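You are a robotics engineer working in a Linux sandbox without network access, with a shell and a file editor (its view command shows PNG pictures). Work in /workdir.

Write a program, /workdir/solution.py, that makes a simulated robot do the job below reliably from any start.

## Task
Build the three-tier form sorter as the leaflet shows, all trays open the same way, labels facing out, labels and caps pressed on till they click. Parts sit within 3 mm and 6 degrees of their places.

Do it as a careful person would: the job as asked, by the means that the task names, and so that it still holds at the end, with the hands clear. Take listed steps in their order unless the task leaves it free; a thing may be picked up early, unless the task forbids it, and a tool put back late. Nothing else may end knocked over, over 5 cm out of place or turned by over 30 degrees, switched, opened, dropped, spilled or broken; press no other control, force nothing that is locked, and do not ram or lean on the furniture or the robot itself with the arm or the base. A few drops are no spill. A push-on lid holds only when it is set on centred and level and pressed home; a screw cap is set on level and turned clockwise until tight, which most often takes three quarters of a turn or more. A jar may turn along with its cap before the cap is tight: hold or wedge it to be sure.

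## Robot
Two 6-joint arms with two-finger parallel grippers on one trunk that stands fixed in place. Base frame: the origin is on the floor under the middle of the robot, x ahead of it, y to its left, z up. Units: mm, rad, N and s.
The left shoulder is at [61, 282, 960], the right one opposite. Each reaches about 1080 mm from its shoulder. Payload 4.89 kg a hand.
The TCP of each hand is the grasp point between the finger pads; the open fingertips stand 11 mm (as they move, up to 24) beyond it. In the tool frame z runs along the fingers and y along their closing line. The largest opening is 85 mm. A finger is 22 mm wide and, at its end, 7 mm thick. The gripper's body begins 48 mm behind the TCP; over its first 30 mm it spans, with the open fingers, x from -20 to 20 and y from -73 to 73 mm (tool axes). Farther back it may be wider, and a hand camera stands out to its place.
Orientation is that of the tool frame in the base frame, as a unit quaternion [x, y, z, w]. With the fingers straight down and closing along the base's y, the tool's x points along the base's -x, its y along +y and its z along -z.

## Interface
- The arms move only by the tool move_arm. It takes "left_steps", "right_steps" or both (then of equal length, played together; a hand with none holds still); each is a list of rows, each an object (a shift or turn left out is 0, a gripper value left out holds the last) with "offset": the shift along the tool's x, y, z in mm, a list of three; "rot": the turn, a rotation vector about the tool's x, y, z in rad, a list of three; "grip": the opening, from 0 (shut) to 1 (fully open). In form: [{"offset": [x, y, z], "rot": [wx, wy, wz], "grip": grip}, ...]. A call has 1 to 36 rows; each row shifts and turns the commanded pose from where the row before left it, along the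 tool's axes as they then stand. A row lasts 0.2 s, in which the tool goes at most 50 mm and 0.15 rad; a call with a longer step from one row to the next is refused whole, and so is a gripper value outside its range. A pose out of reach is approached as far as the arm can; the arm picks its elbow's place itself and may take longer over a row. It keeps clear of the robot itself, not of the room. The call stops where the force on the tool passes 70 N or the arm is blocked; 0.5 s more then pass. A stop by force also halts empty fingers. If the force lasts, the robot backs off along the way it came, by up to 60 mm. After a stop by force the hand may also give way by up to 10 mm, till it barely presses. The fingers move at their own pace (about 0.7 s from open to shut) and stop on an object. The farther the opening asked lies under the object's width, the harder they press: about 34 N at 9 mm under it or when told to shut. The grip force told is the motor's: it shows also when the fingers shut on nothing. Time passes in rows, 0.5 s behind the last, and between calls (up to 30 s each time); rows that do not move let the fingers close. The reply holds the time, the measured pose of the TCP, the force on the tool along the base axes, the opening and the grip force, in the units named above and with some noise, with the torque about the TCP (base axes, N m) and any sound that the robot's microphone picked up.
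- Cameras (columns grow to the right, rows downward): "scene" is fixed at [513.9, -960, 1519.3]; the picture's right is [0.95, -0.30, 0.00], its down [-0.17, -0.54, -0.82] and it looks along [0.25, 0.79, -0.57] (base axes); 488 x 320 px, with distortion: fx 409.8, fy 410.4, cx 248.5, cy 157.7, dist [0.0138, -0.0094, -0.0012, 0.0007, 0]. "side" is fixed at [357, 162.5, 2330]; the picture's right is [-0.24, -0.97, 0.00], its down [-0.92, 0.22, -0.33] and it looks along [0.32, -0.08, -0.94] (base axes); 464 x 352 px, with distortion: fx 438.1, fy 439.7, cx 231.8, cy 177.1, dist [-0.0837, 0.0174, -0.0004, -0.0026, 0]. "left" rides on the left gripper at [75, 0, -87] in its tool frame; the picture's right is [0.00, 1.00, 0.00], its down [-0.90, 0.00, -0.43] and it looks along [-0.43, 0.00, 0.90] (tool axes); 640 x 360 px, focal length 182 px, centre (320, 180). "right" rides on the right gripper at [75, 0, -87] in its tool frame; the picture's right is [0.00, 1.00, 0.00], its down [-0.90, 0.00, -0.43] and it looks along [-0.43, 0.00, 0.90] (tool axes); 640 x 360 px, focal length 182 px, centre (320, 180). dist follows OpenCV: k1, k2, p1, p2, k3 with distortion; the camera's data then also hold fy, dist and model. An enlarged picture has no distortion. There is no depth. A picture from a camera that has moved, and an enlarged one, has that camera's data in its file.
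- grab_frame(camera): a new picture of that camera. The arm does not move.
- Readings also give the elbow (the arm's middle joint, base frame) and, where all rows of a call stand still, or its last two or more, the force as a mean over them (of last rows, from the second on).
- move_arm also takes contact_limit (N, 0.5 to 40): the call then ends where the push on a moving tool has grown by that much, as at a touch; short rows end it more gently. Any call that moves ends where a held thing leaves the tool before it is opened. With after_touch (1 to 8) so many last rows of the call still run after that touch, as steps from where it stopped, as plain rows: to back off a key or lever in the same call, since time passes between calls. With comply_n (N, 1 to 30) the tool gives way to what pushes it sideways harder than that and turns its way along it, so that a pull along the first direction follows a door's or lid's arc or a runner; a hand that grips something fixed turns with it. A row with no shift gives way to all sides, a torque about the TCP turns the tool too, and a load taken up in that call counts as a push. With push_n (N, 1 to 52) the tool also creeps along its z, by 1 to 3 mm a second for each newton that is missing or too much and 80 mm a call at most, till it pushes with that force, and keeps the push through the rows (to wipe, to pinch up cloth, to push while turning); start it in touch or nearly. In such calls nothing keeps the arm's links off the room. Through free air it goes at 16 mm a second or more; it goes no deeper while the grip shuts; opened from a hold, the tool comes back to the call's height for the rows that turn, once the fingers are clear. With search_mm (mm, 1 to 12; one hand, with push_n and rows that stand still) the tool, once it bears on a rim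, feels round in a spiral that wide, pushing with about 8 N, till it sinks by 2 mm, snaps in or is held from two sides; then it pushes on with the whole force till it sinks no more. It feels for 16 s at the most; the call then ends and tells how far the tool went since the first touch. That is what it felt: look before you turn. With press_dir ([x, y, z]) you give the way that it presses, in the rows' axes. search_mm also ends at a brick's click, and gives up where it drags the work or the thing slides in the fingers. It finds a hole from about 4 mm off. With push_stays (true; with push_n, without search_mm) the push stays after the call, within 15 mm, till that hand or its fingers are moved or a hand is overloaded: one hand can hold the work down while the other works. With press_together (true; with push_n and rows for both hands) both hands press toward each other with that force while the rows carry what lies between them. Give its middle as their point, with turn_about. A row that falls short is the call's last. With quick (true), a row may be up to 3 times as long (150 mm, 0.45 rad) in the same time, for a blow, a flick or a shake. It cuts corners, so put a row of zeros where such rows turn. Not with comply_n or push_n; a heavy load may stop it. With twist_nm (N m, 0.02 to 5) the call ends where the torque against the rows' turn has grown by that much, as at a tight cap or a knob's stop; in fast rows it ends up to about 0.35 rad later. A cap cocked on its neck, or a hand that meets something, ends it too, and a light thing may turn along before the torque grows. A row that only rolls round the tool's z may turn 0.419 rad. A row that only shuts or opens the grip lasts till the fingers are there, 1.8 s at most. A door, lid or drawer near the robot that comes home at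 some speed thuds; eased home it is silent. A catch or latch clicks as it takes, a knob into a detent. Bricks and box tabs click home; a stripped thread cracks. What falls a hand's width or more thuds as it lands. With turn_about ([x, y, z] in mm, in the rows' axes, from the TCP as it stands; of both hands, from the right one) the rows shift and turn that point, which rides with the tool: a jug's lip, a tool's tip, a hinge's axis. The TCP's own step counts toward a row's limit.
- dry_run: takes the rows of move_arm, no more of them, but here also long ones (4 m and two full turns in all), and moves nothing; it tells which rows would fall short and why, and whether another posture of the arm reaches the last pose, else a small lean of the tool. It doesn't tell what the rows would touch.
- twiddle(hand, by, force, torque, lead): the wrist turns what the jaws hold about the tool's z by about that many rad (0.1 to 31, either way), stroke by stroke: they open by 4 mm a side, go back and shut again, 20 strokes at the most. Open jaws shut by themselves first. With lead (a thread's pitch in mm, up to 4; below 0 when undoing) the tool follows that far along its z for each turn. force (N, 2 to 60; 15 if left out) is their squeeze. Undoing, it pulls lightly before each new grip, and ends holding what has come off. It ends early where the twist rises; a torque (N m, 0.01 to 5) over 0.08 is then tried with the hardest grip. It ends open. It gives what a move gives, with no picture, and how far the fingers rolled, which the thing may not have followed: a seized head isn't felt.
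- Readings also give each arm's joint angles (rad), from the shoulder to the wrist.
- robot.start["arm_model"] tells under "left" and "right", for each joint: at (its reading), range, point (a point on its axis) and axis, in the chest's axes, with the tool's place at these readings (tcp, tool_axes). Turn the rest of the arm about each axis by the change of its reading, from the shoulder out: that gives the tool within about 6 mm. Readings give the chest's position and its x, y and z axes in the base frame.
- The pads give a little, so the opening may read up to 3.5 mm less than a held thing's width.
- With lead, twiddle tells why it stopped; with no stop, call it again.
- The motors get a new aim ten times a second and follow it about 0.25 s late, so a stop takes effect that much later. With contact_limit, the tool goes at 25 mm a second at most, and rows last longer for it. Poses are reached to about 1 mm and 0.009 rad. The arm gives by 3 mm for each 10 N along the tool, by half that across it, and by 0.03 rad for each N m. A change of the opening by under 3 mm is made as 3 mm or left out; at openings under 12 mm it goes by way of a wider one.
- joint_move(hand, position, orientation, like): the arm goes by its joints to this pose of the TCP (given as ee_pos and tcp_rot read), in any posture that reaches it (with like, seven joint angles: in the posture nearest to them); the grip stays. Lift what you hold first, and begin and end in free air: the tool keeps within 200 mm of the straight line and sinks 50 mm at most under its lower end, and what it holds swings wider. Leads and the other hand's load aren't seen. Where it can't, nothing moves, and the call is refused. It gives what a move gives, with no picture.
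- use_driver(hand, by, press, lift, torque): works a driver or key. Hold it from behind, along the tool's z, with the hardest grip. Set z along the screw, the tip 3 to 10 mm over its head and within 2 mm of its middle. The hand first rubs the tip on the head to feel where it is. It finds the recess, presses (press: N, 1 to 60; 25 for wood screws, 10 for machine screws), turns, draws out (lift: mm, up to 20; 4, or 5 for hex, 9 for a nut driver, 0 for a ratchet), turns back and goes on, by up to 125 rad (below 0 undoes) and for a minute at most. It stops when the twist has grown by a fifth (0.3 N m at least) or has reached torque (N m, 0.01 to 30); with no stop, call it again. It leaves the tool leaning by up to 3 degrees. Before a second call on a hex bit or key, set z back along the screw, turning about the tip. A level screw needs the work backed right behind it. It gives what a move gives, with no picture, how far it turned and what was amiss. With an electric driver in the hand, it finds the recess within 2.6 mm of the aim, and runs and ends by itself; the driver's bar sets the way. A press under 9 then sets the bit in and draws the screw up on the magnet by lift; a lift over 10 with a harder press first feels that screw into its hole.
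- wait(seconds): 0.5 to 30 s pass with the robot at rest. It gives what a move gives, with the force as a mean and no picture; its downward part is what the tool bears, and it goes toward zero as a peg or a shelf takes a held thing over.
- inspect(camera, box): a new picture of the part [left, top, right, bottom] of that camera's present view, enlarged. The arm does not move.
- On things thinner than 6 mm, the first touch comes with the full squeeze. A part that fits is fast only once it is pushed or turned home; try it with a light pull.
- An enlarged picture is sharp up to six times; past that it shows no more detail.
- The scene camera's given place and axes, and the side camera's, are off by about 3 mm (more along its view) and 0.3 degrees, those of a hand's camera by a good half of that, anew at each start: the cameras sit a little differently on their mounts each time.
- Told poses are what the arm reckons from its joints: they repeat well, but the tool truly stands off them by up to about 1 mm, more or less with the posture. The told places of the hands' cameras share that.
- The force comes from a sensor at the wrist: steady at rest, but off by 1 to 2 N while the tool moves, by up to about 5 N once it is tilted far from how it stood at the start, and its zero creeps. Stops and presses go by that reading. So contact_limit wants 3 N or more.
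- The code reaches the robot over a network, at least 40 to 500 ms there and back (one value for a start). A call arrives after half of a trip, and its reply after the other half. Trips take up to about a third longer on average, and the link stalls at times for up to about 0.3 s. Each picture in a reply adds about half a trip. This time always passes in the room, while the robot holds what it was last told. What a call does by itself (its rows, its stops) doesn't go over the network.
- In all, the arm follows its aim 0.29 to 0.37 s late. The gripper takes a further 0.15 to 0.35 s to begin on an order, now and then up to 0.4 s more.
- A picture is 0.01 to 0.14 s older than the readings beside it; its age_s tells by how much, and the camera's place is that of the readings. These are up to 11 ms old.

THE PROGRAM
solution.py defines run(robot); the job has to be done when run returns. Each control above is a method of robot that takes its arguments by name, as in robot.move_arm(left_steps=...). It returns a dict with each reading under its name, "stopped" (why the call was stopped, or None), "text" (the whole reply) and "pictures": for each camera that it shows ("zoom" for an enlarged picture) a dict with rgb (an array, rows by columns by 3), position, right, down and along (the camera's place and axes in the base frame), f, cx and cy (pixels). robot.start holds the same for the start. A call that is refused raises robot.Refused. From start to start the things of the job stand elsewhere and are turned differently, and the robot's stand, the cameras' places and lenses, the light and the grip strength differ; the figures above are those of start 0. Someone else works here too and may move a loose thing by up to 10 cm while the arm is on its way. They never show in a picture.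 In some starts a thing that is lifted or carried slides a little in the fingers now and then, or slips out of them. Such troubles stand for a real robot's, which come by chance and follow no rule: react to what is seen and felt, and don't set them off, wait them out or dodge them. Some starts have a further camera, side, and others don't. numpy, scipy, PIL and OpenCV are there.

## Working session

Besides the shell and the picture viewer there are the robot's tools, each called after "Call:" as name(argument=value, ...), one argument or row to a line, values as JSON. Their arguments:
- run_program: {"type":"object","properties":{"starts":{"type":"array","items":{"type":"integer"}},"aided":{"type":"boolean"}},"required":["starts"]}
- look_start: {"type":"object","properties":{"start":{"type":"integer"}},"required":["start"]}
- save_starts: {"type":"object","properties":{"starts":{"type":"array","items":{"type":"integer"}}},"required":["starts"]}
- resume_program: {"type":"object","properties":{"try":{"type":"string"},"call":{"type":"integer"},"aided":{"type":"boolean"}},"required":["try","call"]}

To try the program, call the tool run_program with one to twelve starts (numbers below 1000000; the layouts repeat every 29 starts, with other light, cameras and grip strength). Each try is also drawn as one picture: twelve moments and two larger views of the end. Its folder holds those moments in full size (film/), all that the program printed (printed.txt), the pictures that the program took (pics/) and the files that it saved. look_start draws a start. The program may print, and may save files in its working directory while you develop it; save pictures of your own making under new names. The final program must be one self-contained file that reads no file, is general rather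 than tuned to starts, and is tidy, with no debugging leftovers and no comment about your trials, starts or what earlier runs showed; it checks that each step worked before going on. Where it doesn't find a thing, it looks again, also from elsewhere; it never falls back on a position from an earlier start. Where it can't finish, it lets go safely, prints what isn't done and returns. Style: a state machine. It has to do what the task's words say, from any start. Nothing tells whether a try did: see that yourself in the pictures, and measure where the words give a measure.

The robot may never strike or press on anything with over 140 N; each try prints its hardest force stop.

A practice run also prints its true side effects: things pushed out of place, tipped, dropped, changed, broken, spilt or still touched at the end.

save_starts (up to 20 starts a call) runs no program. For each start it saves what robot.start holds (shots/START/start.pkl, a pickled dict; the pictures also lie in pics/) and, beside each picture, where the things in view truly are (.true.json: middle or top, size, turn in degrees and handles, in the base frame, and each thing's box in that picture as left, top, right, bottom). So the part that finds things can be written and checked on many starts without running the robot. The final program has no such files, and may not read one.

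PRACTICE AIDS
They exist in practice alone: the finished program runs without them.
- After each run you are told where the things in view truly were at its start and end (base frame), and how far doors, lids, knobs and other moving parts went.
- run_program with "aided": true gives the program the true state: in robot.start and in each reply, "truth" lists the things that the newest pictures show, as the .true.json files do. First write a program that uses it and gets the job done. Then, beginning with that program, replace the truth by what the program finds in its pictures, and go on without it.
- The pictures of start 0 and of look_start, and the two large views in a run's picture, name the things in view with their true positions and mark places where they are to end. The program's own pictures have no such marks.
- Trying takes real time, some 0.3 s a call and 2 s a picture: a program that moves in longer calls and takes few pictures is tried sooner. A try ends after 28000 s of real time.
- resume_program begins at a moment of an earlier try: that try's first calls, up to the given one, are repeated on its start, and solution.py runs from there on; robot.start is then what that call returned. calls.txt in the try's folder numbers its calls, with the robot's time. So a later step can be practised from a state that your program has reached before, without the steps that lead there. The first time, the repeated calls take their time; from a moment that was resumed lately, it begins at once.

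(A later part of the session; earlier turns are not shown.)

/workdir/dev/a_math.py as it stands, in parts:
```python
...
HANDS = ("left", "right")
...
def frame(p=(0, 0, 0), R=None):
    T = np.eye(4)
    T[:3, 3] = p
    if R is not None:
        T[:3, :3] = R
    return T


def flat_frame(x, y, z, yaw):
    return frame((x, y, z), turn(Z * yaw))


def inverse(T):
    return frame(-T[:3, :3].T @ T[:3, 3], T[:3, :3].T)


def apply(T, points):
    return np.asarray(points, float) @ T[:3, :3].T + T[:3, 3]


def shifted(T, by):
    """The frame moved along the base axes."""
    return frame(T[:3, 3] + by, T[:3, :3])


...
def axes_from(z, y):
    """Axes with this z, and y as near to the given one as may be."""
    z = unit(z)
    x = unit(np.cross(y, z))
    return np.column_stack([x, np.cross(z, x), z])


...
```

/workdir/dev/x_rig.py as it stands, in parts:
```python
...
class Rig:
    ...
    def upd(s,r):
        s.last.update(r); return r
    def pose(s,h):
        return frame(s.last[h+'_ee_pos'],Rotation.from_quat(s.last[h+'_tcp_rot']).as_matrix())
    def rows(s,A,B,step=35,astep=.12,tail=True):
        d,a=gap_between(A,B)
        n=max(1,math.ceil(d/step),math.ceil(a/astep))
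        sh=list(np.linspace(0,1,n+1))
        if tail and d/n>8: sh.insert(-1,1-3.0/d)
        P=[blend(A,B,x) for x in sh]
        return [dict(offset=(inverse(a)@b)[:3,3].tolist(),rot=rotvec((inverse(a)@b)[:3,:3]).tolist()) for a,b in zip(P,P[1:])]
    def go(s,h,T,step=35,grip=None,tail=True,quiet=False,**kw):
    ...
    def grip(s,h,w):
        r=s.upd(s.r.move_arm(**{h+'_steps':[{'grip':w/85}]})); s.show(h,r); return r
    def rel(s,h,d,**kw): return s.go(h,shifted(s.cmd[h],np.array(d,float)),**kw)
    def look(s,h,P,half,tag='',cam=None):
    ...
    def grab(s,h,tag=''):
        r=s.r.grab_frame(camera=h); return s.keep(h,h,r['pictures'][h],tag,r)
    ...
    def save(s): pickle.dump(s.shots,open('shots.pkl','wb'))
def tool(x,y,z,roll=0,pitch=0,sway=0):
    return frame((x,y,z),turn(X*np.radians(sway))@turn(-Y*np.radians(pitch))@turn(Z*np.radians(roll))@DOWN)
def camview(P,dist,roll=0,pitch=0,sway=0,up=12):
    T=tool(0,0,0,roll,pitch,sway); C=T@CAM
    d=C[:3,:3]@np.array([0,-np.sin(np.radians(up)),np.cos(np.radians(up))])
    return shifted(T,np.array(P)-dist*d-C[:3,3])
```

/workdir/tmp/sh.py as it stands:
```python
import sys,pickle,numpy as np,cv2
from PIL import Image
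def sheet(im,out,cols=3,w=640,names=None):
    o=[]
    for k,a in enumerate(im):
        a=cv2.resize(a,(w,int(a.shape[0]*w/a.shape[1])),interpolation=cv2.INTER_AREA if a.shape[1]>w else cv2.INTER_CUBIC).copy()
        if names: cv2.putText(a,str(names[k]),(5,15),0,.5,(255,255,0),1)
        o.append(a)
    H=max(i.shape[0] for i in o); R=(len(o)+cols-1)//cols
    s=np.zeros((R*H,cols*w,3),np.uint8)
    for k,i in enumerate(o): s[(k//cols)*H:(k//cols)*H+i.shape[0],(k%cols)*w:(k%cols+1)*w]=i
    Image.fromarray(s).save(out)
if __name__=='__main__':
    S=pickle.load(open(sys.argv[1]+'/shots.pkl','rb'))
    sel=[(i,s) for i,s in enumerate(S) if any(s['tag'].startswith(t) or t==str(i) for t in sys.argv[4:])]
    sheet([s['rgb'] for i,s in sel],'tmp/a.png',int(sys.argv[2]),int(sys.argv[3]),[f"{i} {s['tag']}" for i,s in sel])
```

Call:
run_program(
  starts=[10],
  aided=true,
)

```text
start 10: the program ran to its end; ended at 82 s after 49 calls; force stops 0; side effects: none; picture: runs/010_start10/film.png
truly, at the start (base frame, mm): blue form tray middle [832.0, -6.0, 758.0], turned -89.0 degrees; riser middle [723.0, 408.0, 784.0], turned -94.0 degrees; riser middle [701.0, -383.0, 784.0], turned -92.0 degrees; riser middle [769.0, 406.0, 784.0], turned -94.0 degrees; riser middle [952.0, 394.0, 784.0], turned -94.0 degrees; green form tray middle [827.0, 251.0, 766.0], turned -94.0 degrees; riser middle [747.0, -385.0, 784.0], turned -92.0 degrees; riser middle [814.0, 403.0, 784.0], turned -94.0 degrees; riser middle [931.0, -393.0, 784.0], turned -92.0 degrees; riser middle [793.0, -387.0, 784.0], turned -92.0 degrees; red form tray middle [822.0, -238.0, 766.0], turned -92.0 degrees; divider middle [814.0, -438.0, 768.0], turned -2.0 degrees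; blue label clip middle [1077.0, 300.0, 746.0], turned -107.0 degrees; green label clip middle [772.0, 466.0, 754.0], turned -34.0 degrees; red label clip middle [879.0, 464.0, 754.0], turned 80.0 degrees; corner cap middle [995.0, 410.0, 749.0], turned -150.0 degrees
truly, at the end (base frame, mm): blue form tray middle [832.0, -6.0, 758.0], turned -89.0 degrees; riser middle [723.0, 408.0, 784.0], turned -94.0 degrees; riser middle [701.0, -383.0, 784.0], turned -92.0 degrees; riser middle [769.0, 406.0, 784.0], turned -94.0 degrees; riser middle [952.0, 394.0, 784.0], turned -94.0 degrees; green form tray middle [828.0, 251.0, 766.0], turned -94.0 degrees; riser middle [747.0, -385.0, 784.0], turned -92.0 degrees; riser middle [814.0, 403.0, 784.0], turned -94.0 degrees; riser middle [931.0, -393.0, 784.0], turned -92.0 degrees; riser middle [793.0, -387.0, 784.0], turned -92.0 degrees; red form tray middle [822.0, -238.0, 766.0], turned -92.0 degrees; divider middle [814.0, -438.0, 768.0], turned -2.0 degrees; blue label clip middle [1077.0, 300.0, 746.0], turned -107.0 degrees; green label clip middle [772.0, 466.0, 754.0], turned -34.0 degrees; red label clip middle [717.0, -9.0, 766.0], turned -89.0 degrees; corner cap middle [995.0, 410.0, 749.0], turned -150.0 degrees
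7, 3.4, -3.4] M [-0.34, -0.16, -0.36] w 58.1 35.6 t 41.2 
left [641.5 229.9 769. ] err [-0.2 -0.1  0.2] [-0.002 -0.     0.004] F [0.8, 3.8, -3.3] M [-0.38, -0.15, -0.4] w 58.1 35.5 t 43.0 
STOP stopped in row 4 (left hand): the force on the tool changed by as much as was asked; the commanded pose now lies on the row's line, as far along as the tool got
left [642.  230.  764.4] err [0.3 0.  2.6] [-0.006 -0.003  0.004] F [0.9, 3.4, -2.7] M [-0.35, -0.15, -0.35] w 58.1 35.9 t 44.9 {'stopped in row 4 (left hand)': "the force on the tool changed by as much as was asked; the commanded pose now lies on the row's line, as far along as the tool got"}
left [642.  229.9 764.4] err [ 0.  -0.1  0. ] [ 0.009  0.    -0.001] F [1.1, 2.9, -3.2] M [-0.29, -0.11, -0.31] w 74.8 0.1 t 46.4 
left [641.9 230.  823.8] err [-0.1  0.  -0.6] [ 0.009  0.    -0.001] F [1.0, 3.7, -3.5] M [-0.37, -0.17, -0.4] w 74.8 0.2 t 47.7 
[([661.0, 230.0, 750.0], 90.0, 0)]
left [660.2 229.3 825.4] err [ 0.2 -0.7 -0.1] [ 0.006  0.002 -0.004] F [-0.1, 0.7, -0.4] M [-0.09, -0.01, 0.01] w 74.8 0.0 t 50.1 
left [660.3 229.9 765.8] err [ 0.3 -0.1  0.3] [ 0.006  0.004 -0.004] F [-0.4, -0.2, 0.6] M [0.02, -0.05, 0.01] w 74.8 0.1 t 51.5 
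left [660.4 229.9 765.8] err [ 0.4 -0.1  0.3] [ 0.006  0.002 -0.004] F [0.4, -0.3, 3.0] M [0.1, 0.02, 0.0] w 58.1 36.2 t 53.8 
left [660.4 229.  865. ] err [ 0.4 -1.  -0.5] [ 0.006  0.002 -0.004] F [0.1, 0.8, -0.1] M [-0.12, 0.02, 0.0] w 58.1 36.2 t 55.3 
left [717.   -8.8 879. ] err [ 0.4 -0.6 -2.5] [0.008 0.002 0.001] F [0.4, 0.8, 0.0] M [-0.13, 0.06, 0.0] w 58.1 35.8 t 61.2 
left [716.5  -8.3 793.1] err [-0.1 -0.1 -2.4] [0.008 0.002 0.001] F [0.2, 0.1, 0.5] M [-0.03, 0.04, 0.01] w 58.1 35.4 t 62.9 
0 9.576767045445763 [0.5, 0.4, 0.2] []
1 7.276767045445695 [1.2, 0.8, 0.1] []
2 5.3767670454457175 [0.0, 0.6, 0.3] []
3 3.4767670454457402 [0.1, 0.4, 0.6] []
4 1.576767045445763 [-0.4, -0.2, 0.3] []
5 0.27676704544569475 [-0.8, 0.1, 2.9] []
6 0.1767670454457857 [-1.5, 1.0, 6.8] []
7 0.07676704544576296 [-2.5, 1.8, 10.6] []
8 -0.023232954554259777 [-4.4, 2.3, 14.8] []
9 -0.023232954554259777 [-5.0, 2.9, 16.9] []
10 -0.22323295455430525 [-5.6, 3.2, 20.8] []
11 -0.22323295455430525 [-6.3, 1.0, 24.7] []
left [717.9  -8.3 781. ] err [ 0.5  0.3 -0.3] [0. 0. 0.] F [-0.5, -0.1, 0.3] M [0.01, -0.06, 0.01] w 75.6 0.0 t 80.9 
left [716.8  -8.5 829. ] err [ -0.6   0.1 -12.3] [ 0.01  0.   -0.  ] F [0.4, 0.2, -0.1] M [-0.05, 0.08, 0.0] w 75.6 0.0 t 82.2 
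[([717.0, -9.0, 766.0], -89.0, 0)]
```

```bash
cd /workdir; d=runs/$(ls runs | tail -1); grep -v '^right' $d/printed.txt | cut -c1-200 | sed -n 8,27p | sed 's/\[[^]]*\] F/F/'; python3 tmp/sh.py $d 4 450 a
```

```text
STOP stopped in row 4 (left hand): the force on the tool changed by as much as was asked; the commanded pose now lies on the row's line, as far along as the tool got
left [660.2 236.9 768.7] err [0.3 0.1 2.4] F [0.8, -0.2, 1.4] M [0.07, 0.07, 0.01] w 20.0 35.6 t 23.5 {'stopped in row 4 (left hand)': "the force on the tool changed by as much 
left [659.5 236.9 768.5] err [-0.7  0.  -0.2] F [-0.8, 0.1, 0.6] M [0.01, 0.13, -0.01] w 39.7 0.1 t 25.0 
left [659.8 237.  828.1] err [-0.4  0.1 -0.6] F [0.7, 0.0, -0.1] M [0.01, 0.1, -0.01] w 40.0 0.0 t 26.3 
left [645.7 229.5 823.9] err [-0.5 -0.5 -0.4] F [1.3, 2.8, -3.6] M [-0.28, -0.14, -0.32] w 74.8 0.0 t 30.3 
left [645.9 229.4 764.3] err [-0.3 -0.6 -0. ] F [0.5, 3.3, -3.2] M [-0.33, -0.18, -0.33] w 74.8 0.1 t 31.7 
left [645.9 229.4 764.4] err [-0.3 -0.6  0.1] F [0.6, 3.3, -3.1] M [-0.32, -0.15, -0.34] w 58.1 35.6 t 33.7 
left [646.1 229.5 883.7] err [-0.1 -0.5 -0.6] F [0.4, 2.8, -3.6] M [-0.3, -0.21, -0.3] w 58.1 35.4 t 35.5 
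[[  0.707  -0.      0.707 641.695]
 [ -0.     -1.     -0.    230.   ]
 [  0.707   0.     -0.707 763.805]
 [  0.      0.      0.      1.   ]]
left [642.3 229.5 883.4] err [ 0.6 -0.5 -0.4] F [0.7, 3.4, -3.4] M [-0.34, -0.16, -0.36] w 58.1 35.6 t 41.2 
left [641.5 229.9 769. ] err [-0.2 -0.1  0.2] F [0.8, 3.8, -3.3] M [-0.38, -0.15, -0.4] w 58.1 35.5 t 43.0 
STOP stopped in row 4 (left hand): the force on the tool changed by as much as was asked; the commanded pose now lies on the row's line, as far along as the tool got
left [642.  230.  764.4] err [0.3 0.  2.6] F [0.9, 3.4, -2.7] M [-0.35, -0.15, -0.35] w 58.1 35.9 t 44.9 {'stopped in row 4 (left hand)': "the force on the tool changed by as mu
left [642.  229.9 764.4] err [ 0.  -0.1  0. ] F [1.1, 2.9, -3.2] M [-0.29, -0.11, -0.31] w 74.8 0.1 t 46.4 
left [641.9 230.  823.8] err [-0.1  0.  -0.6] F [1.0, 3.7, -3.5] M [-0.37, -0.17, -0.4] w 74.8 0.2 t 47.7 
[([661.0, 230.0, 750.0], 90.0, 0)]
left [660.2 229.3 825.4] err [ 0.2 -0.7 -0.1] F [-0.1, 0.7, -0.4] M [-0.09, -0.01, 0.01] w 74.8 0.0 t 50.1 
```

View /workdir/tmp/a.png

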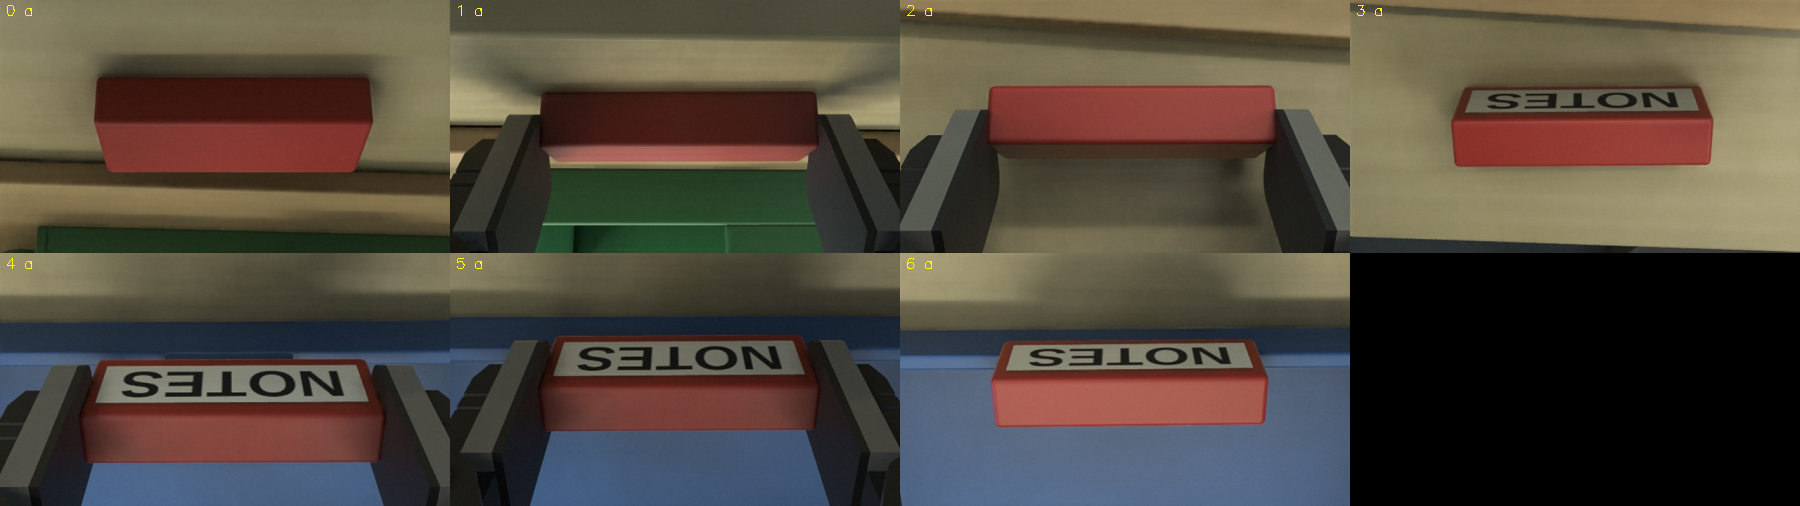

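```bash
cd /workdir; cat > dev/e7.py <<'E'
def tip(w): return 11+math.sqrt(57.5**2-(37-(85.2-w)/2)**2)-44
def grasp(point,z,y,w,depth):
    Rm=axes_from(z,y); return frame(np.array(point,float)+Rm[:,2]*(depth-tip(w)),Rm)
def tr(b,h,name):
    r=b.r.grab_frame(camera=h); print([(t['centre'],t['yaw'],t['tilt']) for t in r['truth'] if t['name']==name])
def steps(b,h,G,n,d=3,lim=45):
    tot=0
    for k in range(n):
        off=(b.cmd[h][:3,:3].T@np.array([0,0,-d])).tolist(); b.cmd[h]=shifted(b.cmd[h],[0,0,-d])
        r=b.upd(b.r.move_arm(**{h+'_steps':[{'offset':off}]}))
        ex=[l for l in r['text'].split('\n') if not l.startswith(('left_','right_','chest','clock','left joints','right joints'))]
        print(' ',k,round(r[h+'_ee_pos'][2]-G[2,3],1),r[h+'_wrist_force'],ex,[k for k in r if 'sound' in k or 'hear' in k])
        if r[h+'_wrist_force'][2]>lim or ex: break
def run(robot):
    b=Rig(robot); L='left'; R='right'
    B=flat_frame(832.1,-6.2,740,0.017); Rd=flat_frame(822,-238,748,np.radians(-2))
    Lb=B@frame((-115.5,0,26)); G=grasp(Lb[:3,3],-Z,Y,58,4)
    b.go(L,G,quiet=True); b.grip(L,0); b.rel(L,[0,0,15],step=3); b.rel(L,[0,0,60],quiet=True)
    Lb=B@frame((-115.5,0,26)); H=inverse(Lb)@G
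    b.go(L,tool(640,150,850),quiet=True); G=flat_frame(650,-130,750,0)@H
    b.go(L,shifted(G,[0,0,80]),quiet=True);b.go(L,G); b.grip(L,75); b.rel(L,[0,0,100],quiet=True); b.go(L,tool(550,280,1000),quiet=True)
    b.go(R,shifted(G,[0,0,100]),grip=75,quiet=True); b.go(R,G); b.grip(R,0); b.rel(R,[0,0,80],quiet=True)
    G=Rd@frame((-115.5,0,26))@H
    b.go(R,shifted(G,[0,0,60]),quiet=True); b.go(R,shifted(G,[0,0,12])); print('label'); steps(b,R,G,14)
    b.go(R,shifted(G,[0,0,0]),quiet=True); b.grip(R,75); b.rel(R,[0,0,90],quiet=True); tr(b,R,'red label clip')
    C=apply(Rd,[23,-150,23]); G=grasp(C,-Z,Y,18,3); b.go(R,shifted(G,[0,0,90]),grip=34,quiet=True); b.go(R,G); b.grip(R,0); b.rel(R,[0,0,15],step=3); b.rel(R,[0,0,70],quiet=True)
    b.look(R,b.pose(R)[:3,3]+[0,0,-22],25,'b')
    G=shifted(G,apply(Rd,[-90,-91,43])-C)
    b.go(R,shifted(G,[0,0,70]),quiet=True); b.go(R,shifted(G,[0,0,10])); b.look(R,b.pose(R)[:3,3]+[0,0,-22],25,'b'); print('cap'); steps(b,R,G,14)
    b.go(R,shifted(G,[0,0,0]),quiet=True); b.grip(R,34); b.rel(R,[0,0,70],quiet=True); b.look(R,apply(Rd,[-90,-91,43]),25,'b')
    for s,roll,sway in ((-1,0,0),(-1,0,-25),(-1,-90,-35),(-1,0,20)):
        P=apply(Rd,[75,80*s,30]); b.go(R,camview(P,190,roll,12,sway),grip=85,quiet=True); b.look(R,P,25,'rib')
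    b.look(R,apply(Rd,[0,-200,20]),100,'b')
    b.save()
E
cat dev/a_math.py dev/x_rig.py dev/e7.py > solution.py
```

```text
(no output)
```

Call:
resume_program(
  try="010_start10",
  call=47,
  aided=true,
)

```text
start 10: the program ran to its end; ended at 159 s after 58 calls; force stops 0; side effects: none; picture: runs/011_start10/film.png
truly, at the start (base frame, mm): blue form tray middle [832.0, -6.0, 758.0], turned -89.0 degrees; riser middle [723.0, 408.0, 784.0], turned -94.0 degrees; riser middle [701.0, -383.0, 784.0], turned -92.0 degrees; riser middle [769.0, 406.0, 784.0], turned -94.0 degrees; riser middle [952.0, 394.0, 784.0], turned -94.0 degrees; green form tray middle [827.0, 251.0, 766.0], turned -94.0 degrees; riser middle [747.0, -385.0, 784.0], turned -92.0 degrees; riser middle [814.0, 403.0, 784.0], turned -94.0 degrees; riser middle [931.0, -393.0, 784.0], turned -92.0 degrees; riser middle [793.0, -387.0, 784.0], turned -92.0 degrees; red form tray middle [822.0, -238.0, 766.0], turned -92.0 degrees; divider middle [814.0, -438.0, 768.0], turned -2.0 degrees; blue label clip middle [1077.0, 300.0, 746.0], turned -107.0 degrees; green label clip middle [772.0, 466.0, 754.0], turned -34.0 degrees; red label clip middle [879.0, 464.0, 754.0], turned 80.0 degrees; corner cap middle [995.0, 410.0, 749.0], turned -150.0 degrees
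truly, at the end (base frame, mm): blue form tray middle [832.0, -6.0, 758.0], turned -89.0 degrees; riser middle [723.0, 408.0, 784.0], turned -94.0 degrees; riser middle [701.0, -383.0, 784.0], turned -92.0 degrees; riser middle [769.0, 406.0, 784.0], turned -94.0 degrees; riser middle [952.0, 394.0, 784.0], turned -94.0 degrees; green form tray middle [828.0, 251.0, 766.0], turned -94.0 degrees; riser middle [747.0, -385.0, 784.0], turned -92.0 degrees; riser middle [814.0, 403.0, 784.0], turned -94.0 degrees; riser middle [931.0, -393.0, 784.0], turned -92.0 degrees; riser middle [793.0, -387.0, 784.0], turned -92.0 degrees; red form tray middle [822.0, -238.0, 766.0], turned -92.0 degrees; divider middle [814.0, -438.0, 768.0], turned -2.0 degrees; blue label clip middle [1077.0, 300.0, 746.0], turned -107.0 degrees; green label clip middle [772.0, 466.0, 754.0], turned -34.0 degrees; red label clip middle [707.0, -233.0, 774.0], turned -92.0 degrees; corner cap middle [995.0, 410.0, 749.0], turned -150.0 degrees
left [716.8  -8.3 781.5] err [ 0.2 -0.1 -0. ] [-0.     0.002  0.002] F [-0.3, 0.5, 0.1] M [-0.07, -0.03, 0.01] w 58.1 35.2 t 85.5 
left [716.4  -8.5 796.3] err [-0.2 -0.3 -0.2] [-0.     0.002  0.002] F [-0.1, 0.1, -0.5] M [-0.03, 0.0, 0.01] w 58.1 35.4 t 87.2 
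left [ 649.9 -130.2  765.6] err [-0.1 -0.2  0.1] [-0.002  0.004  0.001] F [0.4, 0.0, 0.8] M [-0.01, 0.05, 0.02] w 58.1 35.8 t 95.0 
left [ 649.9 -130.2  765.6] err [-0.1 -0.2  0.1] [-0.002  0.004  0.001] F [0.2, -0.1, 0.4] M [0.03, 0.04, 0.01] w 75.6 0.0 t 96.5 
right [ 649.7 -130.1  765.4] err [-0.3 -0.1 -0.1] [ 0.002  0.002 -0.003] F [0.0, 0.2, 0.3] M [-0.02, 0.01, 0.01] w 75.3 0.0 t 106.0 
right [ 649.7 -130.1  765.6] err [-0.3 -0.1  0.1] [ 0.002  0.002 -0.003] F [0.2, 0.3, 0.4] M [-0.02, 0.03, 0.02] w 58.3 35.5 t 108.2 
right [ 706.9 -234.   801.4] err [ 0.3 -0.  -0.1] [ 0.002 -0.002 -0.   ] F [0.1, -0.1, 0.1] M [0.03, 0.01, 0.01] w 58.3 36.3 t 112.8 
label
  0 8.8 [0.2, -0.1, 0.1] [] []
  1 5.8 [-0.3, -0.2, 0.2] [] []
  2 3.0 [-0.1, 0.1, 0.1] [] []
  3 1.4 [-0.6, -0.1, 2.5] [] []
  4 1.3 [-2.4, -0.5, 8.9] [] []
  5 1.2 [-4.3, -0.9, 15.5] [] []
  6 1.1 [-6.4, -0.9, 21.7] [] []
  7 -0.0 [-8.5, -0.7, 26.9] ['heard: snap'] ['heard']
right [ 706.5 -233.8  789.6] err [-0.1  0.2  0.1] [ 0.002 -0.006 -0.002] F [-0.1, 0.3, 0.3] M [-0.04, -0.02, 0.01] w 75.6 0.0 t 123.0 
[([707.0, -233.0, 774.0], -92.0, 0)]
right [ 840.1 -388.5  792.7] err [0.3 0.2 0.3] [ 0.    -0.004  0.004] F [0.1, -0.3, 0.0] M [0.05, 0.0, 0.01] w 34.0 0.0 t 128.3 
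right [ 840.1 -388.5  792.8] err [0.3 0.2 0.4] [ 0.002 -0.004  0.004] F [-0.1, -0.2, 0.4] M [0.04, -0.03, 0.01] w 18.1 35.6 t 129.8 
right [ 839.9 -388.7  807.7] err [0.1 0.  0.3] [ 0.    -0.004  0.004] F [0.2, 0.0, -0.6] M [0.01, 0.03, -0.01] w 18.1 35.5 t 131.5 
right [ 729.3 -325.9  822.6] err [ 0.4 -0.1  0.2] [ 0.    -0.004  0.004] F [0.1, -0.1, -0.1] M [0.03, 0.01, 0.01] w 18.1 35.6 t 136.0 
cap
  0 7.0 [0.3, 0.2, 0.0] [] []
  1 4.1 [0.2, -0.2, 0.3] [] []
  2 1.7 [0.1, 0.5, 2.0] [] []
  3 1.6 [-1.1, 0.3, 8.6] [] []
  4 1.5 [0.1, 0.5, 12.4] [] []
  5 1.5 [-0.9, 0.2, 18.7] [] []
  6 1.2 [-3.1, 0.5, 25.1] [] []
  7 -1.5 [-4.1, 0.1, 26.0] ['heard: snap'] ['heard']
right [ 729.1 -325.6  812.3] err [ 0.2  0.2 -0.1] [ 0.002 -0.006  0.002] F [-0.1, 0.3, 0.2] M [-0.04, -0.02, 0.01] w 34.3 0.0 t 146.0
```

```bash
cd /workdir; d=runs/$(ls runs | tail -1); cut -c1-200 $d/printed.txt | sed 's/\[[^]]*\] F/F/' | head -32; python3 tmp/sh.py $d 4 450 b rib
```

```text
left [716.8  -8.3 781.5] err [ 0.2 -0.1 -0. ] F [-0.3, 0.5, 0.1] M [-0.07, -0.03, 0.01] w 58.1 35.2 t 85.5 
left [716.4  -8.5 796.3] err [-0.2 -0.3 -0.2] F [-0.1, 0.1, -0.5] M [-0.03, 0.0, 0.01] w 58.1 35.4 t 87.2 
left [ 649.9 -130.2  765.6] err [-0.1 -0.2  0.1] F [0.4, 0.0, 0.8] M [-0.01, 0.05, 0.02] w 58.1 35.8 t 95.0 
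left [ 649.9 -130.2  765.6] err [-0.1 -0.2  0.1] F [0.2, -0.1, 0.4] M [0.03, 0.04, 0.01] w 75.6 0.0 t 96.5 
right [ 649.7 -130.1  765.4] err [-0.3 -0.1 -0.1] F [0.0, 0.2, 0.3] M [-0.02, 0.01, 0.01] w 75.3 0.0 t 106.0 
right [ 649.7 -130.1  765.6] err [-0.3 -0.1  0.1] F [0.2, 0.3, 0.4] M [-0.02, 0.03, 0.02] w 58.3 35.5 t 108.2 
right [ 706.9 -234.   801.4] err [ 0.3 -0.  -0.1] F [0.1, -0.1, 0.1] M [0.03, 0.01, 0.01] w 58.3 36.3 t 112.8 
label
  0 8.8 [0.2, -0.1, 0.1] [] []
  1 5.8 [-0.3, -0.2, 0.2] [] []
  2 3.0 [-0.1, 0.1, 0.1] [] []
  3 1.4 [-0.6, -0.1, 2.5] [] []
  4 1.3 [-2.4, -0.5, 8.9] [] []
  5 1.2 [-4.3, -0.9, 15.5] [] []
  6 1.1 [-6.4, -0.9, 21.7] [] []
  7 -0.0 [-8.5, -0.7, 26.9] ['heard: snap'] ['heard']
right [ 706.5 -233.8  789.6] err [-0.1  0.2  0.1] F [-0.1, 0.3, 0.3] M [-0.04, -0.02, 0.01] w 75.6 0.0 t 123.0 
[([707.0, -233.0, 774.0], -92.0, 0)]
right [ 840.1 -388.5  792.7] err [0.3 0.2 0.3] F [0.1, -0.3, 0.0] M [0.05, 0.0, 0.01] w 34.0 0.0 t 128.3 
right [ 840.1 -388.5  792.8] err [0.3 0.2 0.4] F [-0.1, -0.2, 0.4] M [0.04, -0.03, 0.01] w 18.1 35.6 t 129.8 
right [ 839.9 -388.7  807.7] err [0.1 0.  0.3] F [0.2, 0.0, -0.6] M [0.01, 0.03, -0.01] w 18.1 35.5 t 131.5 
right [ 729.3 -325.9  822.6] err [ 0.4 -0.1  0.2] F [0.1, -0.1, -0.1] M [0.03, 0.01, 0.01] w 18.1 35.6 t 136.0 
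cap
  0 7.0 [0.3, 0.2, 0.0] [] []
  1 4.1 [0.2, -0.2, 0.3] [] []
  2 1.7 [0.1, 0.5, 2.0] [] []
  3 1.6 [-1.1, 0.3, 8.6] [] []
  4 1.5 [0.1, 0.5, 12.4] [] []
  5 1.5 [-0.9, 0.2, 18.7] [] []
  6 1.2 [-3.1, 0.5, 25.1] [] []
  7 -1.5 [-4.1, 0.1, 26.0] ['heard: snap'] ['heard']
right [ 729.1 -325.6  812.3] err [ 0.2  0.2 -0.1] F [-0.1, 0.3, 0.2] M [-0.04, -0.02, 0.01] w 34.3 0.0 t 146.0 
```

View /workdir/tmp/a.png

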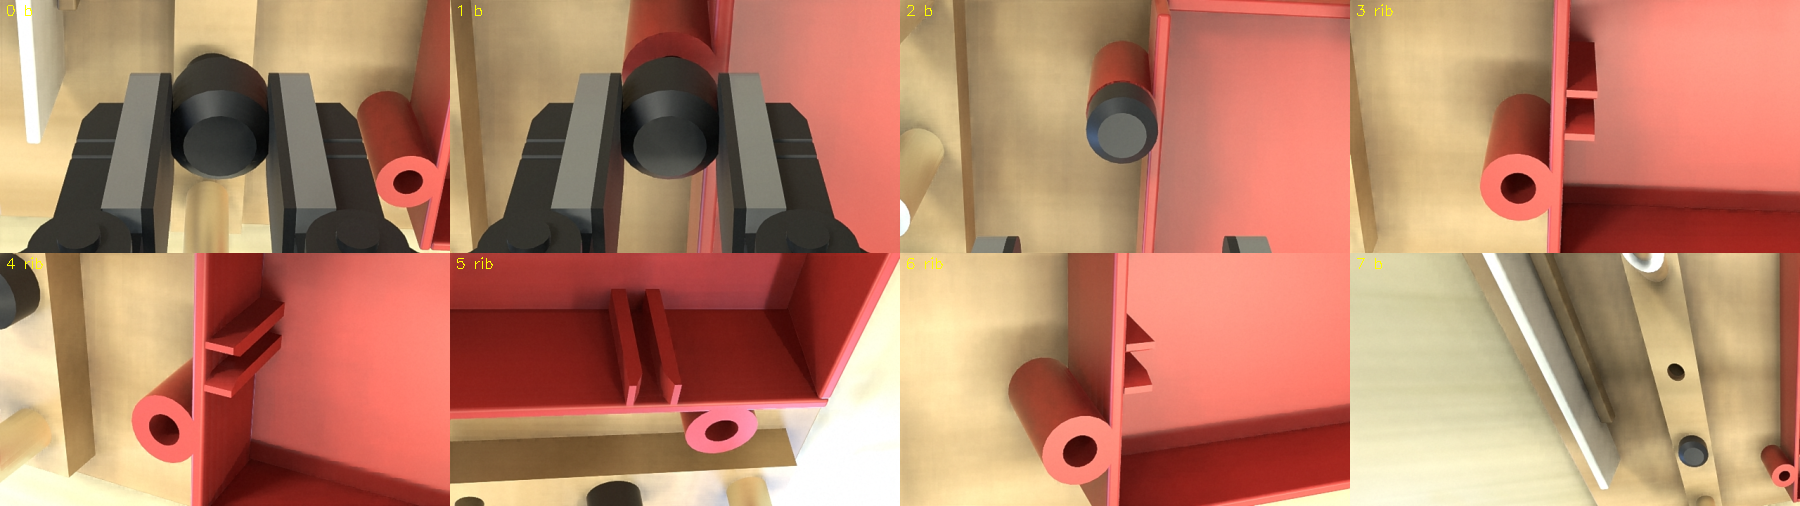

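```bash
cd /workdir; cat > dev/e8.py <<'E'
def run(robot):
    b=Rig(robot); L='left'; R='right'
    T={t['name']:t for t in robot.start['truth']}
    g,r=np.array(T['green form tray']['centre']),np.array(T['red form tray']['centre'])
    d=g-r; yaw=math.atan2(-d[0],d[1]); c=(g+r)/2
    F=flat_frame(c[0],c[1],740,yaw)@frame((-210,0,0))
    def both(A,B):
        ra=b.rows(b.cmd[L],A,45,.14,False); rb=b.rows(b.cmd[R],B,45,.14,False); n=max(len(ra),len(rb))
        b.upd(robot.move_arm(left_steps=ra+[{}]*(n-len(ra)),right_steps=rb+[{}]*(n-len(rb)))); b.cmd={h:b.pose(h) for h in HANDS}
    both(tool(620,230,1050,0,20),tool(620,-230,1050,0,20))
    for h in HANDS: b.grab(h,'first')
    for x in (120,300,480):
        P={h:apply(F,[x,s*410,0]) for h,s in ((L,1),(R,-1))}
        both(camview(P[L],360,0,{120:0,300:10,480:25}[x],22,up=15),camview(P[R],360,0,{120:0,300:10,480:25}[x],-22,up=15))
        for h in HANDS: b.look(h,P[h],210,f'tile{x}')
        b.look(L,apply(F,[x,20,0]),230,f'mid{x}')
        if x==300:
            for h in HANDS: b.grab(h,'second')
    for h in HANDS:
        for sy in (-1,1): b.look(h,apply(b.pose(h),[0,sy*45,5]),20,'finger')
    b.save()
E
cat dev/a_math.py dev/x_rig.py dev/e8.py > solution.py
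```

```text
(no output)
```

Call:
run_program(
  starts=[29,31,34,38,40,44],
  aided=true,
)

```text
start 29: the program ran to its end; ended at 15 s after 21 calls; force stops 0; side effects: none; picture: runs/012_start29/film.png
truly, at the start (base frame, mm): blue form tray middle [830.0, 50.0, 758.0], turned -96.0 degrees; riser middle [713.0, 444.0, 784.0], turned -93.0 degrees; riser middle [672.0, -347.0, 784.0], turned -88.0 degrees; riser middle [759.0, 442.0, 784.0], turned -93.0 degrees; riser middle [943.0, 432.0, 784.0], turned -93.0 degrees; green form tray middle [819.0, 288.0, 766.0], turned -93.0 degrees; riser middle [718.0, -345.0, 784.0], turned -88.0 degrees; riser middle [805.0, 439.0, 784.0], turned -93.0 degrees; riser middle [902.0, -339.0, 784.0], turned -88.0 degrees; riser middle [764.0, -344.0, 784.0], turned -88.0 degrees; red form tray middle [782.0, -193.0, 766.0], turned -88.0 degrees; divider middle [789.0, -393.0, 768.0], turned 2.0 degrees; blue label clip middle [1090.0, 369.0, 746.0], turned -132.0 degrees; green label clip middle [927.0, 521.0, 750.0], turned -173.0 degrees; red label clip middle [856.0, 513.0, 754.0], turned -67.0 degrees; corner cap middle [851.0, 437.0, 767.0], turned 177.0 degrees
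truly, at the end (base frame, mm): blue form tray middle [830.0, 50.0, 758.0], turned -96.0 degrees; riser middle [713.0, 444.0, 784.0], turned -93.0 degrees; riser middle [672.0, -347.0, 784.0], turned -88.0 degrees; riser middle [759.0, 442.0, 784.0], turned -93.0 degrees; riser middle [943.0, 432.0, 784.0], turned -93.0 degrees; green form tray middle [819.0, 288.0, 766.0], turned -93.0 degrees; riser middle [718.0, -345.0, 784.0], turned -88.0 degrees; riser middle [805.0, 439.0, 784.0], turned -93.0 degrees; riser middle [902.0, -339.0, 784.0], turned -88.0 degrees; riser middle [764.0, -344.0, 784.0], turned -88.0 degrees; red form tray middle [782.0, -193.0, 766.0], turned -88.0 degrees; divider middle [789.0, -393.0, 768.0], turned 2.0 degrees; blue label clip middle [1090.0, 369.0, 746.0], turned -132.0 degrees; green label clip middle [927.0, 521.0, 750.0], turned -173.0 degrees; red label clip middle [856.0, 513.0, 754.0], turned -67.0 degrees; corner cap middle [851.0, 437.0, 767.0], turned 177.0 degrees

start 31: the program ran to its end; ended at 9 s after 21 calls; force stops 0; side effects: none; picture: runs/012_start31/film.png
truly, at the start (base frame, mm): blue form tray middle [774.0, -15.0, 758.0], turned -90.0 degrees; riser middle [689.0, 371.0, 784.0], turned -93.0 degrees; riser middle [670.0, -410.0, 784.0], turned -92.0 degrees; riser middle [734.0, 369.0, 784.0], turned -93.0 degrees; riser middle [918.0, 361.0, 784.0], turned -93.0 degrees; green form tray middle [796.0, 216.0, 766.0], turned -93.0 degrees; riser middle [716.0, -411.0, 784.0], turned -92.0 degrees; riser middle [780.0, 367.0, 784.0], turned -93.0 degrees; riser middle [900.0, -417.0, 784.0], turned -92.0 degrees; riser middle [762.0, -413.0, 784.0], turned -92.0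 degrees; red form tray middle [790.0, -264.0, 766.0], turned -92.0 degrees; divider middle [783.0, -463.0, 768.0], turned -2.0 degrees; blue label clip middle [1084.0, 218.0, 746.0], turned 33.0 degrees; green label clip middle [916.0, 443.0, 752.0], turned -146.0 degrees; red label clip middle [769.0, 433.0, 754.0], turned 141.0 degrees; corner cap middle [973.0, 202.0, 749.0], turned 92.0 degrees
truly, at the end (base frame, mm): blue form tray middle [774.0, -15.0, 758.0], turned -90.0 degrees; riser middle [689.0, 371.0, 784.0], turned -93.0 degrees; riser middle [670.0, -410.0, 784.0], turned -92.0 degrees; riser middle [734.0, 369.0, 784.0], turned -93.0 degrees; riser middle [918.0, 361.0, 784.0], turned -93.0 degrees; green form tray middle [796.0, 216.0, 766.0], turned -93.0 degrees; riser middle [716.0, -411.0, 784.0], turned -92.0 degrees; riser middle [780.0, 367.0, 784.0], turned -93.0 degrees; riser middle [900.0, -417.0, 784.0], turned -92.0 degrees; riser middle [762.0, -413.0, 784.0], turned -92.0 degrees; red form tray middle [790.0, -264.0, 766.0], turned -92.0 degrees; divider middle [783.0, -463.0, 768.0], turned -2.0 degrees; blue label clip middle [1084.0, 218.0, 746.0], turned 33.0 degrees; green label clip middle [916.0, 443.0, 752.0], turned -146.0 degrees; red label clip middle [769.0, 433.0, 754.0], turned 141.0 degrees; corner cap middle [973.0, 202.0, 749.0], turned 92.0 degrees

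start 34: the program ran to its end; ended at 7 s after 21 calls; force stops 0; side effects: none; picture: runs/012_start34/film.png
truly, at the start (base frame, mm): blue form tray middle [787.0, 52.0, 758.0], turned -83.0 degrees; riser middle [644.0, 425.0, 784.0], turned -85.0 degrees; riser middle [713.0, -342.0, 784.0], turned -85.0 degrees; riser middle [690.0, 429.0, 784.0], turned -85.0 degrees; riser middle [874.0, 446.0, 784.0], turned -85.0 degrees; green form tray middle [773.0, 301.0, 766.0], turned -79.0 degrees; riser middle [759.0, -338.0, 784.0], turned -85.0 degrees; riser middle [736.0, 433.0, 784.0], turned -85.0 degrees; riser middle [942.0, -321.0, 784.0], turned -85.0 degrees; riser middle [805.0, -334.0, 784.0], turned -85.0 degrees; red form tray middle [814.0, -182.0, 766.0], turned -85.0 degrees; divider middle [832.0, -381.0, 768.0], turned 5.0 degrees; blue label clip middle [844.0, 493.0, 758.0], turned 5.0 degrees; green label clip middle [624.0, 514.0, 751.0], turned 115.0 degrees; red label clip middle [707.0, 509.0, 754.0], turned 84.0 degrees; corner cap middle [951.0, 292.0, 749.0], turned -131.0 degrees
truly, at the end (base frame, mm): blue form tray middle [787.0, 52.0, 758.0], turned -83.0 degrees; riser middle [644.0, 425.0, 784.0], turned -85.0 degrees; riser middle [713.0, -342.0, 784.0], turned -85.0 degrees; riser middle [690.0, 429.0, 784.0], turned -85.0 degrees; riser middle [874.0, 446.0, 784.0], turned -85.0 degrees; green form tray middle [773.0, 301.0, 766.0], turned -79.0 degrees; riser middle [759.0, -338.0, 784.0], turned -85.0 degrees; riser middle [736.0, 433.0, 784.0], turned -85.0 degrees; riser middle [942.0, -321.0, 784.0], turned -85.0 degrees; riser middle [805.0, -334.0, 784.0], turned -85.0 degrees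; red form tray middle [814.0, -182.0, 766.0], turned -85.0 degrees; divider middle [832.0, -381.0, 768.0], turned 5.0 degrees; blue label clip middle [844.0, 493.0, 758.0], turned 5.0 degrees; green label clip middle [624.0, 514.0, 751.0], turned 115.0 degrees; red label clip middle [707.0, 509.0, 754.0], turned 84.0 degrees; corner cap middle [951.0, 292.0, 749.0], turned -131.0 degrees

start 38: the program ran to its end; ended at 7 s after 21 calls; force stops 0; side effects: none; picture: runs/012_start38/film.png
truly, at the start (base frame, mm): blue form tray middle [831.0, -102.0, 758.0], turned -86.0 degrees; riser middle [715.0, 300.0, 784.0], turned -94.0 degrees; riser middle [650.0, -493.0, 784.0], turned -90.0 degrees; riser middle [761.0, 296.0, 784.0], turned -94.0 degrees; riser middle [945.0, 283.0, 784.0], turned -94.0 degrees; green form tray middle [819.0, 142.0, 766.0], turned -94.0 degrees; riser middle [696.0, -493.0, 784.0], turned -90.0 degrees; riser middle [807.0, 293.0, 784.0], turned -94.0 degrees; riser middle [880.0, -494.0, 784.0], turned -90.0 degrees; riser middle [742.0, -493.0, 784.0], turned -90.0 degrees; red form tray middle [765.0, -343.0, 766.0], turned -90.0 degrees; divider middle [764.0, -543.0, 768.0], turned 0.0 degrees; blue label clip middle [1058.0, 214.0, 746.0], turned -98.0 degrees; green label clip middle [766.0, 360.0, 754.0], turned 39.0 degrees; red label clip middle [686.0, 383.0, 746.0], turned 38.0 degrees; corner cap middle [893.0, 257.0, 757.0], turned -167.0 degrees
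truly, at the end (base frame, mm): blue form tray middle [831.0, -102.0, 758.0], turned -86.0 degrees; riser middle [715.0, 300.0, 784.0], turned -94.0 degrees; riser middle [650.0, -493.0, 784.0], turned -90.0 degrees; riser middle [761.0, 296.0, 784.0], turned -94.0 degrees; riser middle [945.0, 283.0, 784.0], turned -94.0 degrees; green form tray middle [819.0, 142.0, 766.0], turned -94.0 degrees; riser middle [696.0, -493.0, 784.0], turned -90.0 degrees; riser middle [807.0, 293.0, 784.0], turned -94.0 degrees; riser middle [880.0, -494.0, 784.0], turned -90.0 degrees; riser middle [742.0, -493.0, 784.0], turned -90.0 degrees; red form tray middle [765.0, -343.0, 766.0], turned -90.0 degrees; divider middle [764.0, -543.0, 768.0], turned 0.0 degrees; blue label clip middle [1058.0, 214.0, 746.0], turned -98.0 degrees; green label clip middle [766.0, 360.0, 754.0], turned 39.0 degrees; red label clip middle [686.0, 383.0, 746.0], turned 38.0 degrees; corner cap middle [893.0, 257.0, 757.0], turned -167.0 degrees

start 40: the program ran to its end; ended at 11 s after 21 calls; force stops 0; side effects: none; picture: runs/012_start40/film.png
truly, at the start (base frame, mm): blue form tray middle [807.0, 131.0, 758.0], turned -86.0 degrees; riser middle [640.0, 518.0, 784.0], turned -90.0 degrees; riser middle [690.0, -263.0, 784.0], turned -85.0 degrees; riser middle [686.0, 518.0, 784.0], turned -90.0 degrees; riser middle [870.0, 519.0, 784.0], turned -90.0 degrees; green form tray middle [755.0, 369.0, 766.0], turned -90.0 degrees; riser middle [735.0, -259.0, 784.0], turned -85.0 degrees; riser middle [732.0, 518.0, 784.0], turned -90.0 degrees; riser middle [919.0, -244.0, 784.0], turned -85.0 degrees; riser middle [781.0, -255.0, 784.0], turned -85.0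 degrees; red form tray middle [791.0, -104.0, 766.0], turned -85.0 degrees; divider middle [808.0, -303.0, 768.0], turned 5.0 degrees; blue label clip middle [869.0, 570.0, 754.0], turned -153.0 degrees; green label clip middle [808.0, 600.0, 753.0], turned 86.0 degrees; red label clip middle [755.0, 569.0, 758.0], turned 0.0 degrees; corner cap middle [968.0, 472.0, 749.0], turned 34.0 degrees
truly, at the end (base frame, mm): blue form tray middle [807.0, 131.0, 758.0], turned -86.0 degrees; riser middle [640.0, 518.0, 784.0], turned -90.0 degrees; riser middle [690.0, -263.0, 784.0], turned -85.0 degrees; riser middle [686.0, 518.0, 784.0], turned -90.0 degrees; riser middle [870.0, 519.0, 784.0], turned -90.0 degrees; green form tray middle [755.0, 369.0, 766.0], turned -90.0 degrees; riser middle [735.0, -259.0, 784.0], turned -85.0 degrees; riser middle [732.0, 518.0, 784.0], turned -90.0 degrees; riser middle [919.0, -244.0, 784.0], turned -85.0 degrees; riser middle [781.0, -255.0, 784.0], turned -85.0 degrees; red form tray middle [791.0, -104.0, 766.0], turned -85.0 degrees; divider middle [808.0, -303.0, 768.0], turned 5.0 degrees; blue label clip middle [869.0, 570.0, 754.0], turned -153.0 degrees; green label clip middle [808.0, 600.0, 753.0], turned 86.0 degrees; red label clip middle [755.0, 569.0, 758.0], turned 0.0 degrees; corner cap middle [968.0, 472.0, 749.0], turned 34.0 degrees

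start 44: the program ran to its end; ended at 7 s after 21 calls; force stops 0; side effects: none; picture: runs/012_start44/film.png
truly, at the start (base frame, mm): blue form tray middle [863.0, 35.0, 758.0], turned 90.0 degrees; riser middle [665.0, 404.0, 784.0], turned -87.0 degrees; riser middle [706.0, -365.0, 784.0], turned -87.0 degrees; riser middle [711.0, 406.0, 784.0], turned -87.0 degrees; riser middle [894.0, 416.0, 784.0], turned -87.0 degrees; green form tray middle [825.0, 271.0, 766.0], turned 96.0 degrees; riser middle [752.0, -363.0, 784.0], turned -87.0 degrees; riser middle [757.0, 408.0, 784.0], turned -87.0 degrees; riser middle [936.0, -353.0, 784.0], turned -87.0 degrees; riser middle [798.0, -360.0, 784.0], turned -87.0 degrees; red form tray middle [813.0, -209.0, 766.0], turned -87.0 degrees; divider middle [824.0, -409.0, 768.0], turned 3.0 degrees; blue label clip middle [1004.0, 297.0, 746.0], turned 162.0 degrees; green label clip middle [669.0, 466.0, 754.0], turned -164.0 degrees; red label clip middle [850.0, 485.0, 754.0], turned 143.0 degrees; corner cap middle [932.0, 448.0, 752.0], turned 10.0 degrees
truly, at the end (base frame, mm): blue form tray middle [863.0, 35.0, 758.0], turned 90.0 degrees; riser middle [665.0, 404.0, 784.0], turned -87.0 degrees; riser middle [706.0, -365.0, 784.0], turned -87.0 degrees; riser middle [711.0, 406.0, 784.0], turned -87.0 degrees; riser middle [894.0, 416.0, 784.0], turned -87.0 degrees; green form tray middle [825.0, 271.0, 766.0], turned 96.0 degrees; riser middle [752.0, -363.0, 784.0], turned -87.0 degrees; riser middle [757.0, 408.0, 784.0], turned -87.0 degrees; riser middle [936.0, -353.0, 784.0], turned -87.0 degrees; riser middle [798.0, -360.0, 784.0], turned -87.0 degrees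; red form tray middle [813.0, -209.0, 766.0], turned -87.0 degrees; divider middle [824.0, -409.0, 768.0], turned 3.0 degrees; blue label clip middle [1004.0, 297.0, 746.0], turned 162.0 degrees; green label clip middle [669.0, 466.0, 754.0], turned -164.0 degrees; red label clip middle [850.0, 485.0, 754.0], turned 143.0 degrees; corner cap middle [932.0, 448.0, 752.0], turned 10.0 degrees
```

```bash
cd /workdir; ls -d --full-time -l runs/*/shots.pkl | tail -6 | cut -c30-; d=runs/$(ls runs | tail -1); python3 tmp/sh.py $d 4 480 first tile mid second 13
```

```text
8131 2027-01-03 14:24:57.687393332 +0000 runs/012_start29/shots.pkl
8131 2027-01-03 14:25:07.271392902 +0000 runs/012_start31/shots.pkl
8131 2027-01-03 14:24:51.239393621 +0000 runs/012_start34/shots.pkl
8131 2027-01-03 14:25:05.183392995 +0000 runs/012_start38/shots.pkl
8131 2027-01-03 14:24:55.159393445 +0000 runs/012_start40/shots.pkl
8131 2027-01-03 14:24:50.371393660 +0000 runs/012_start44/shots.pkl
```

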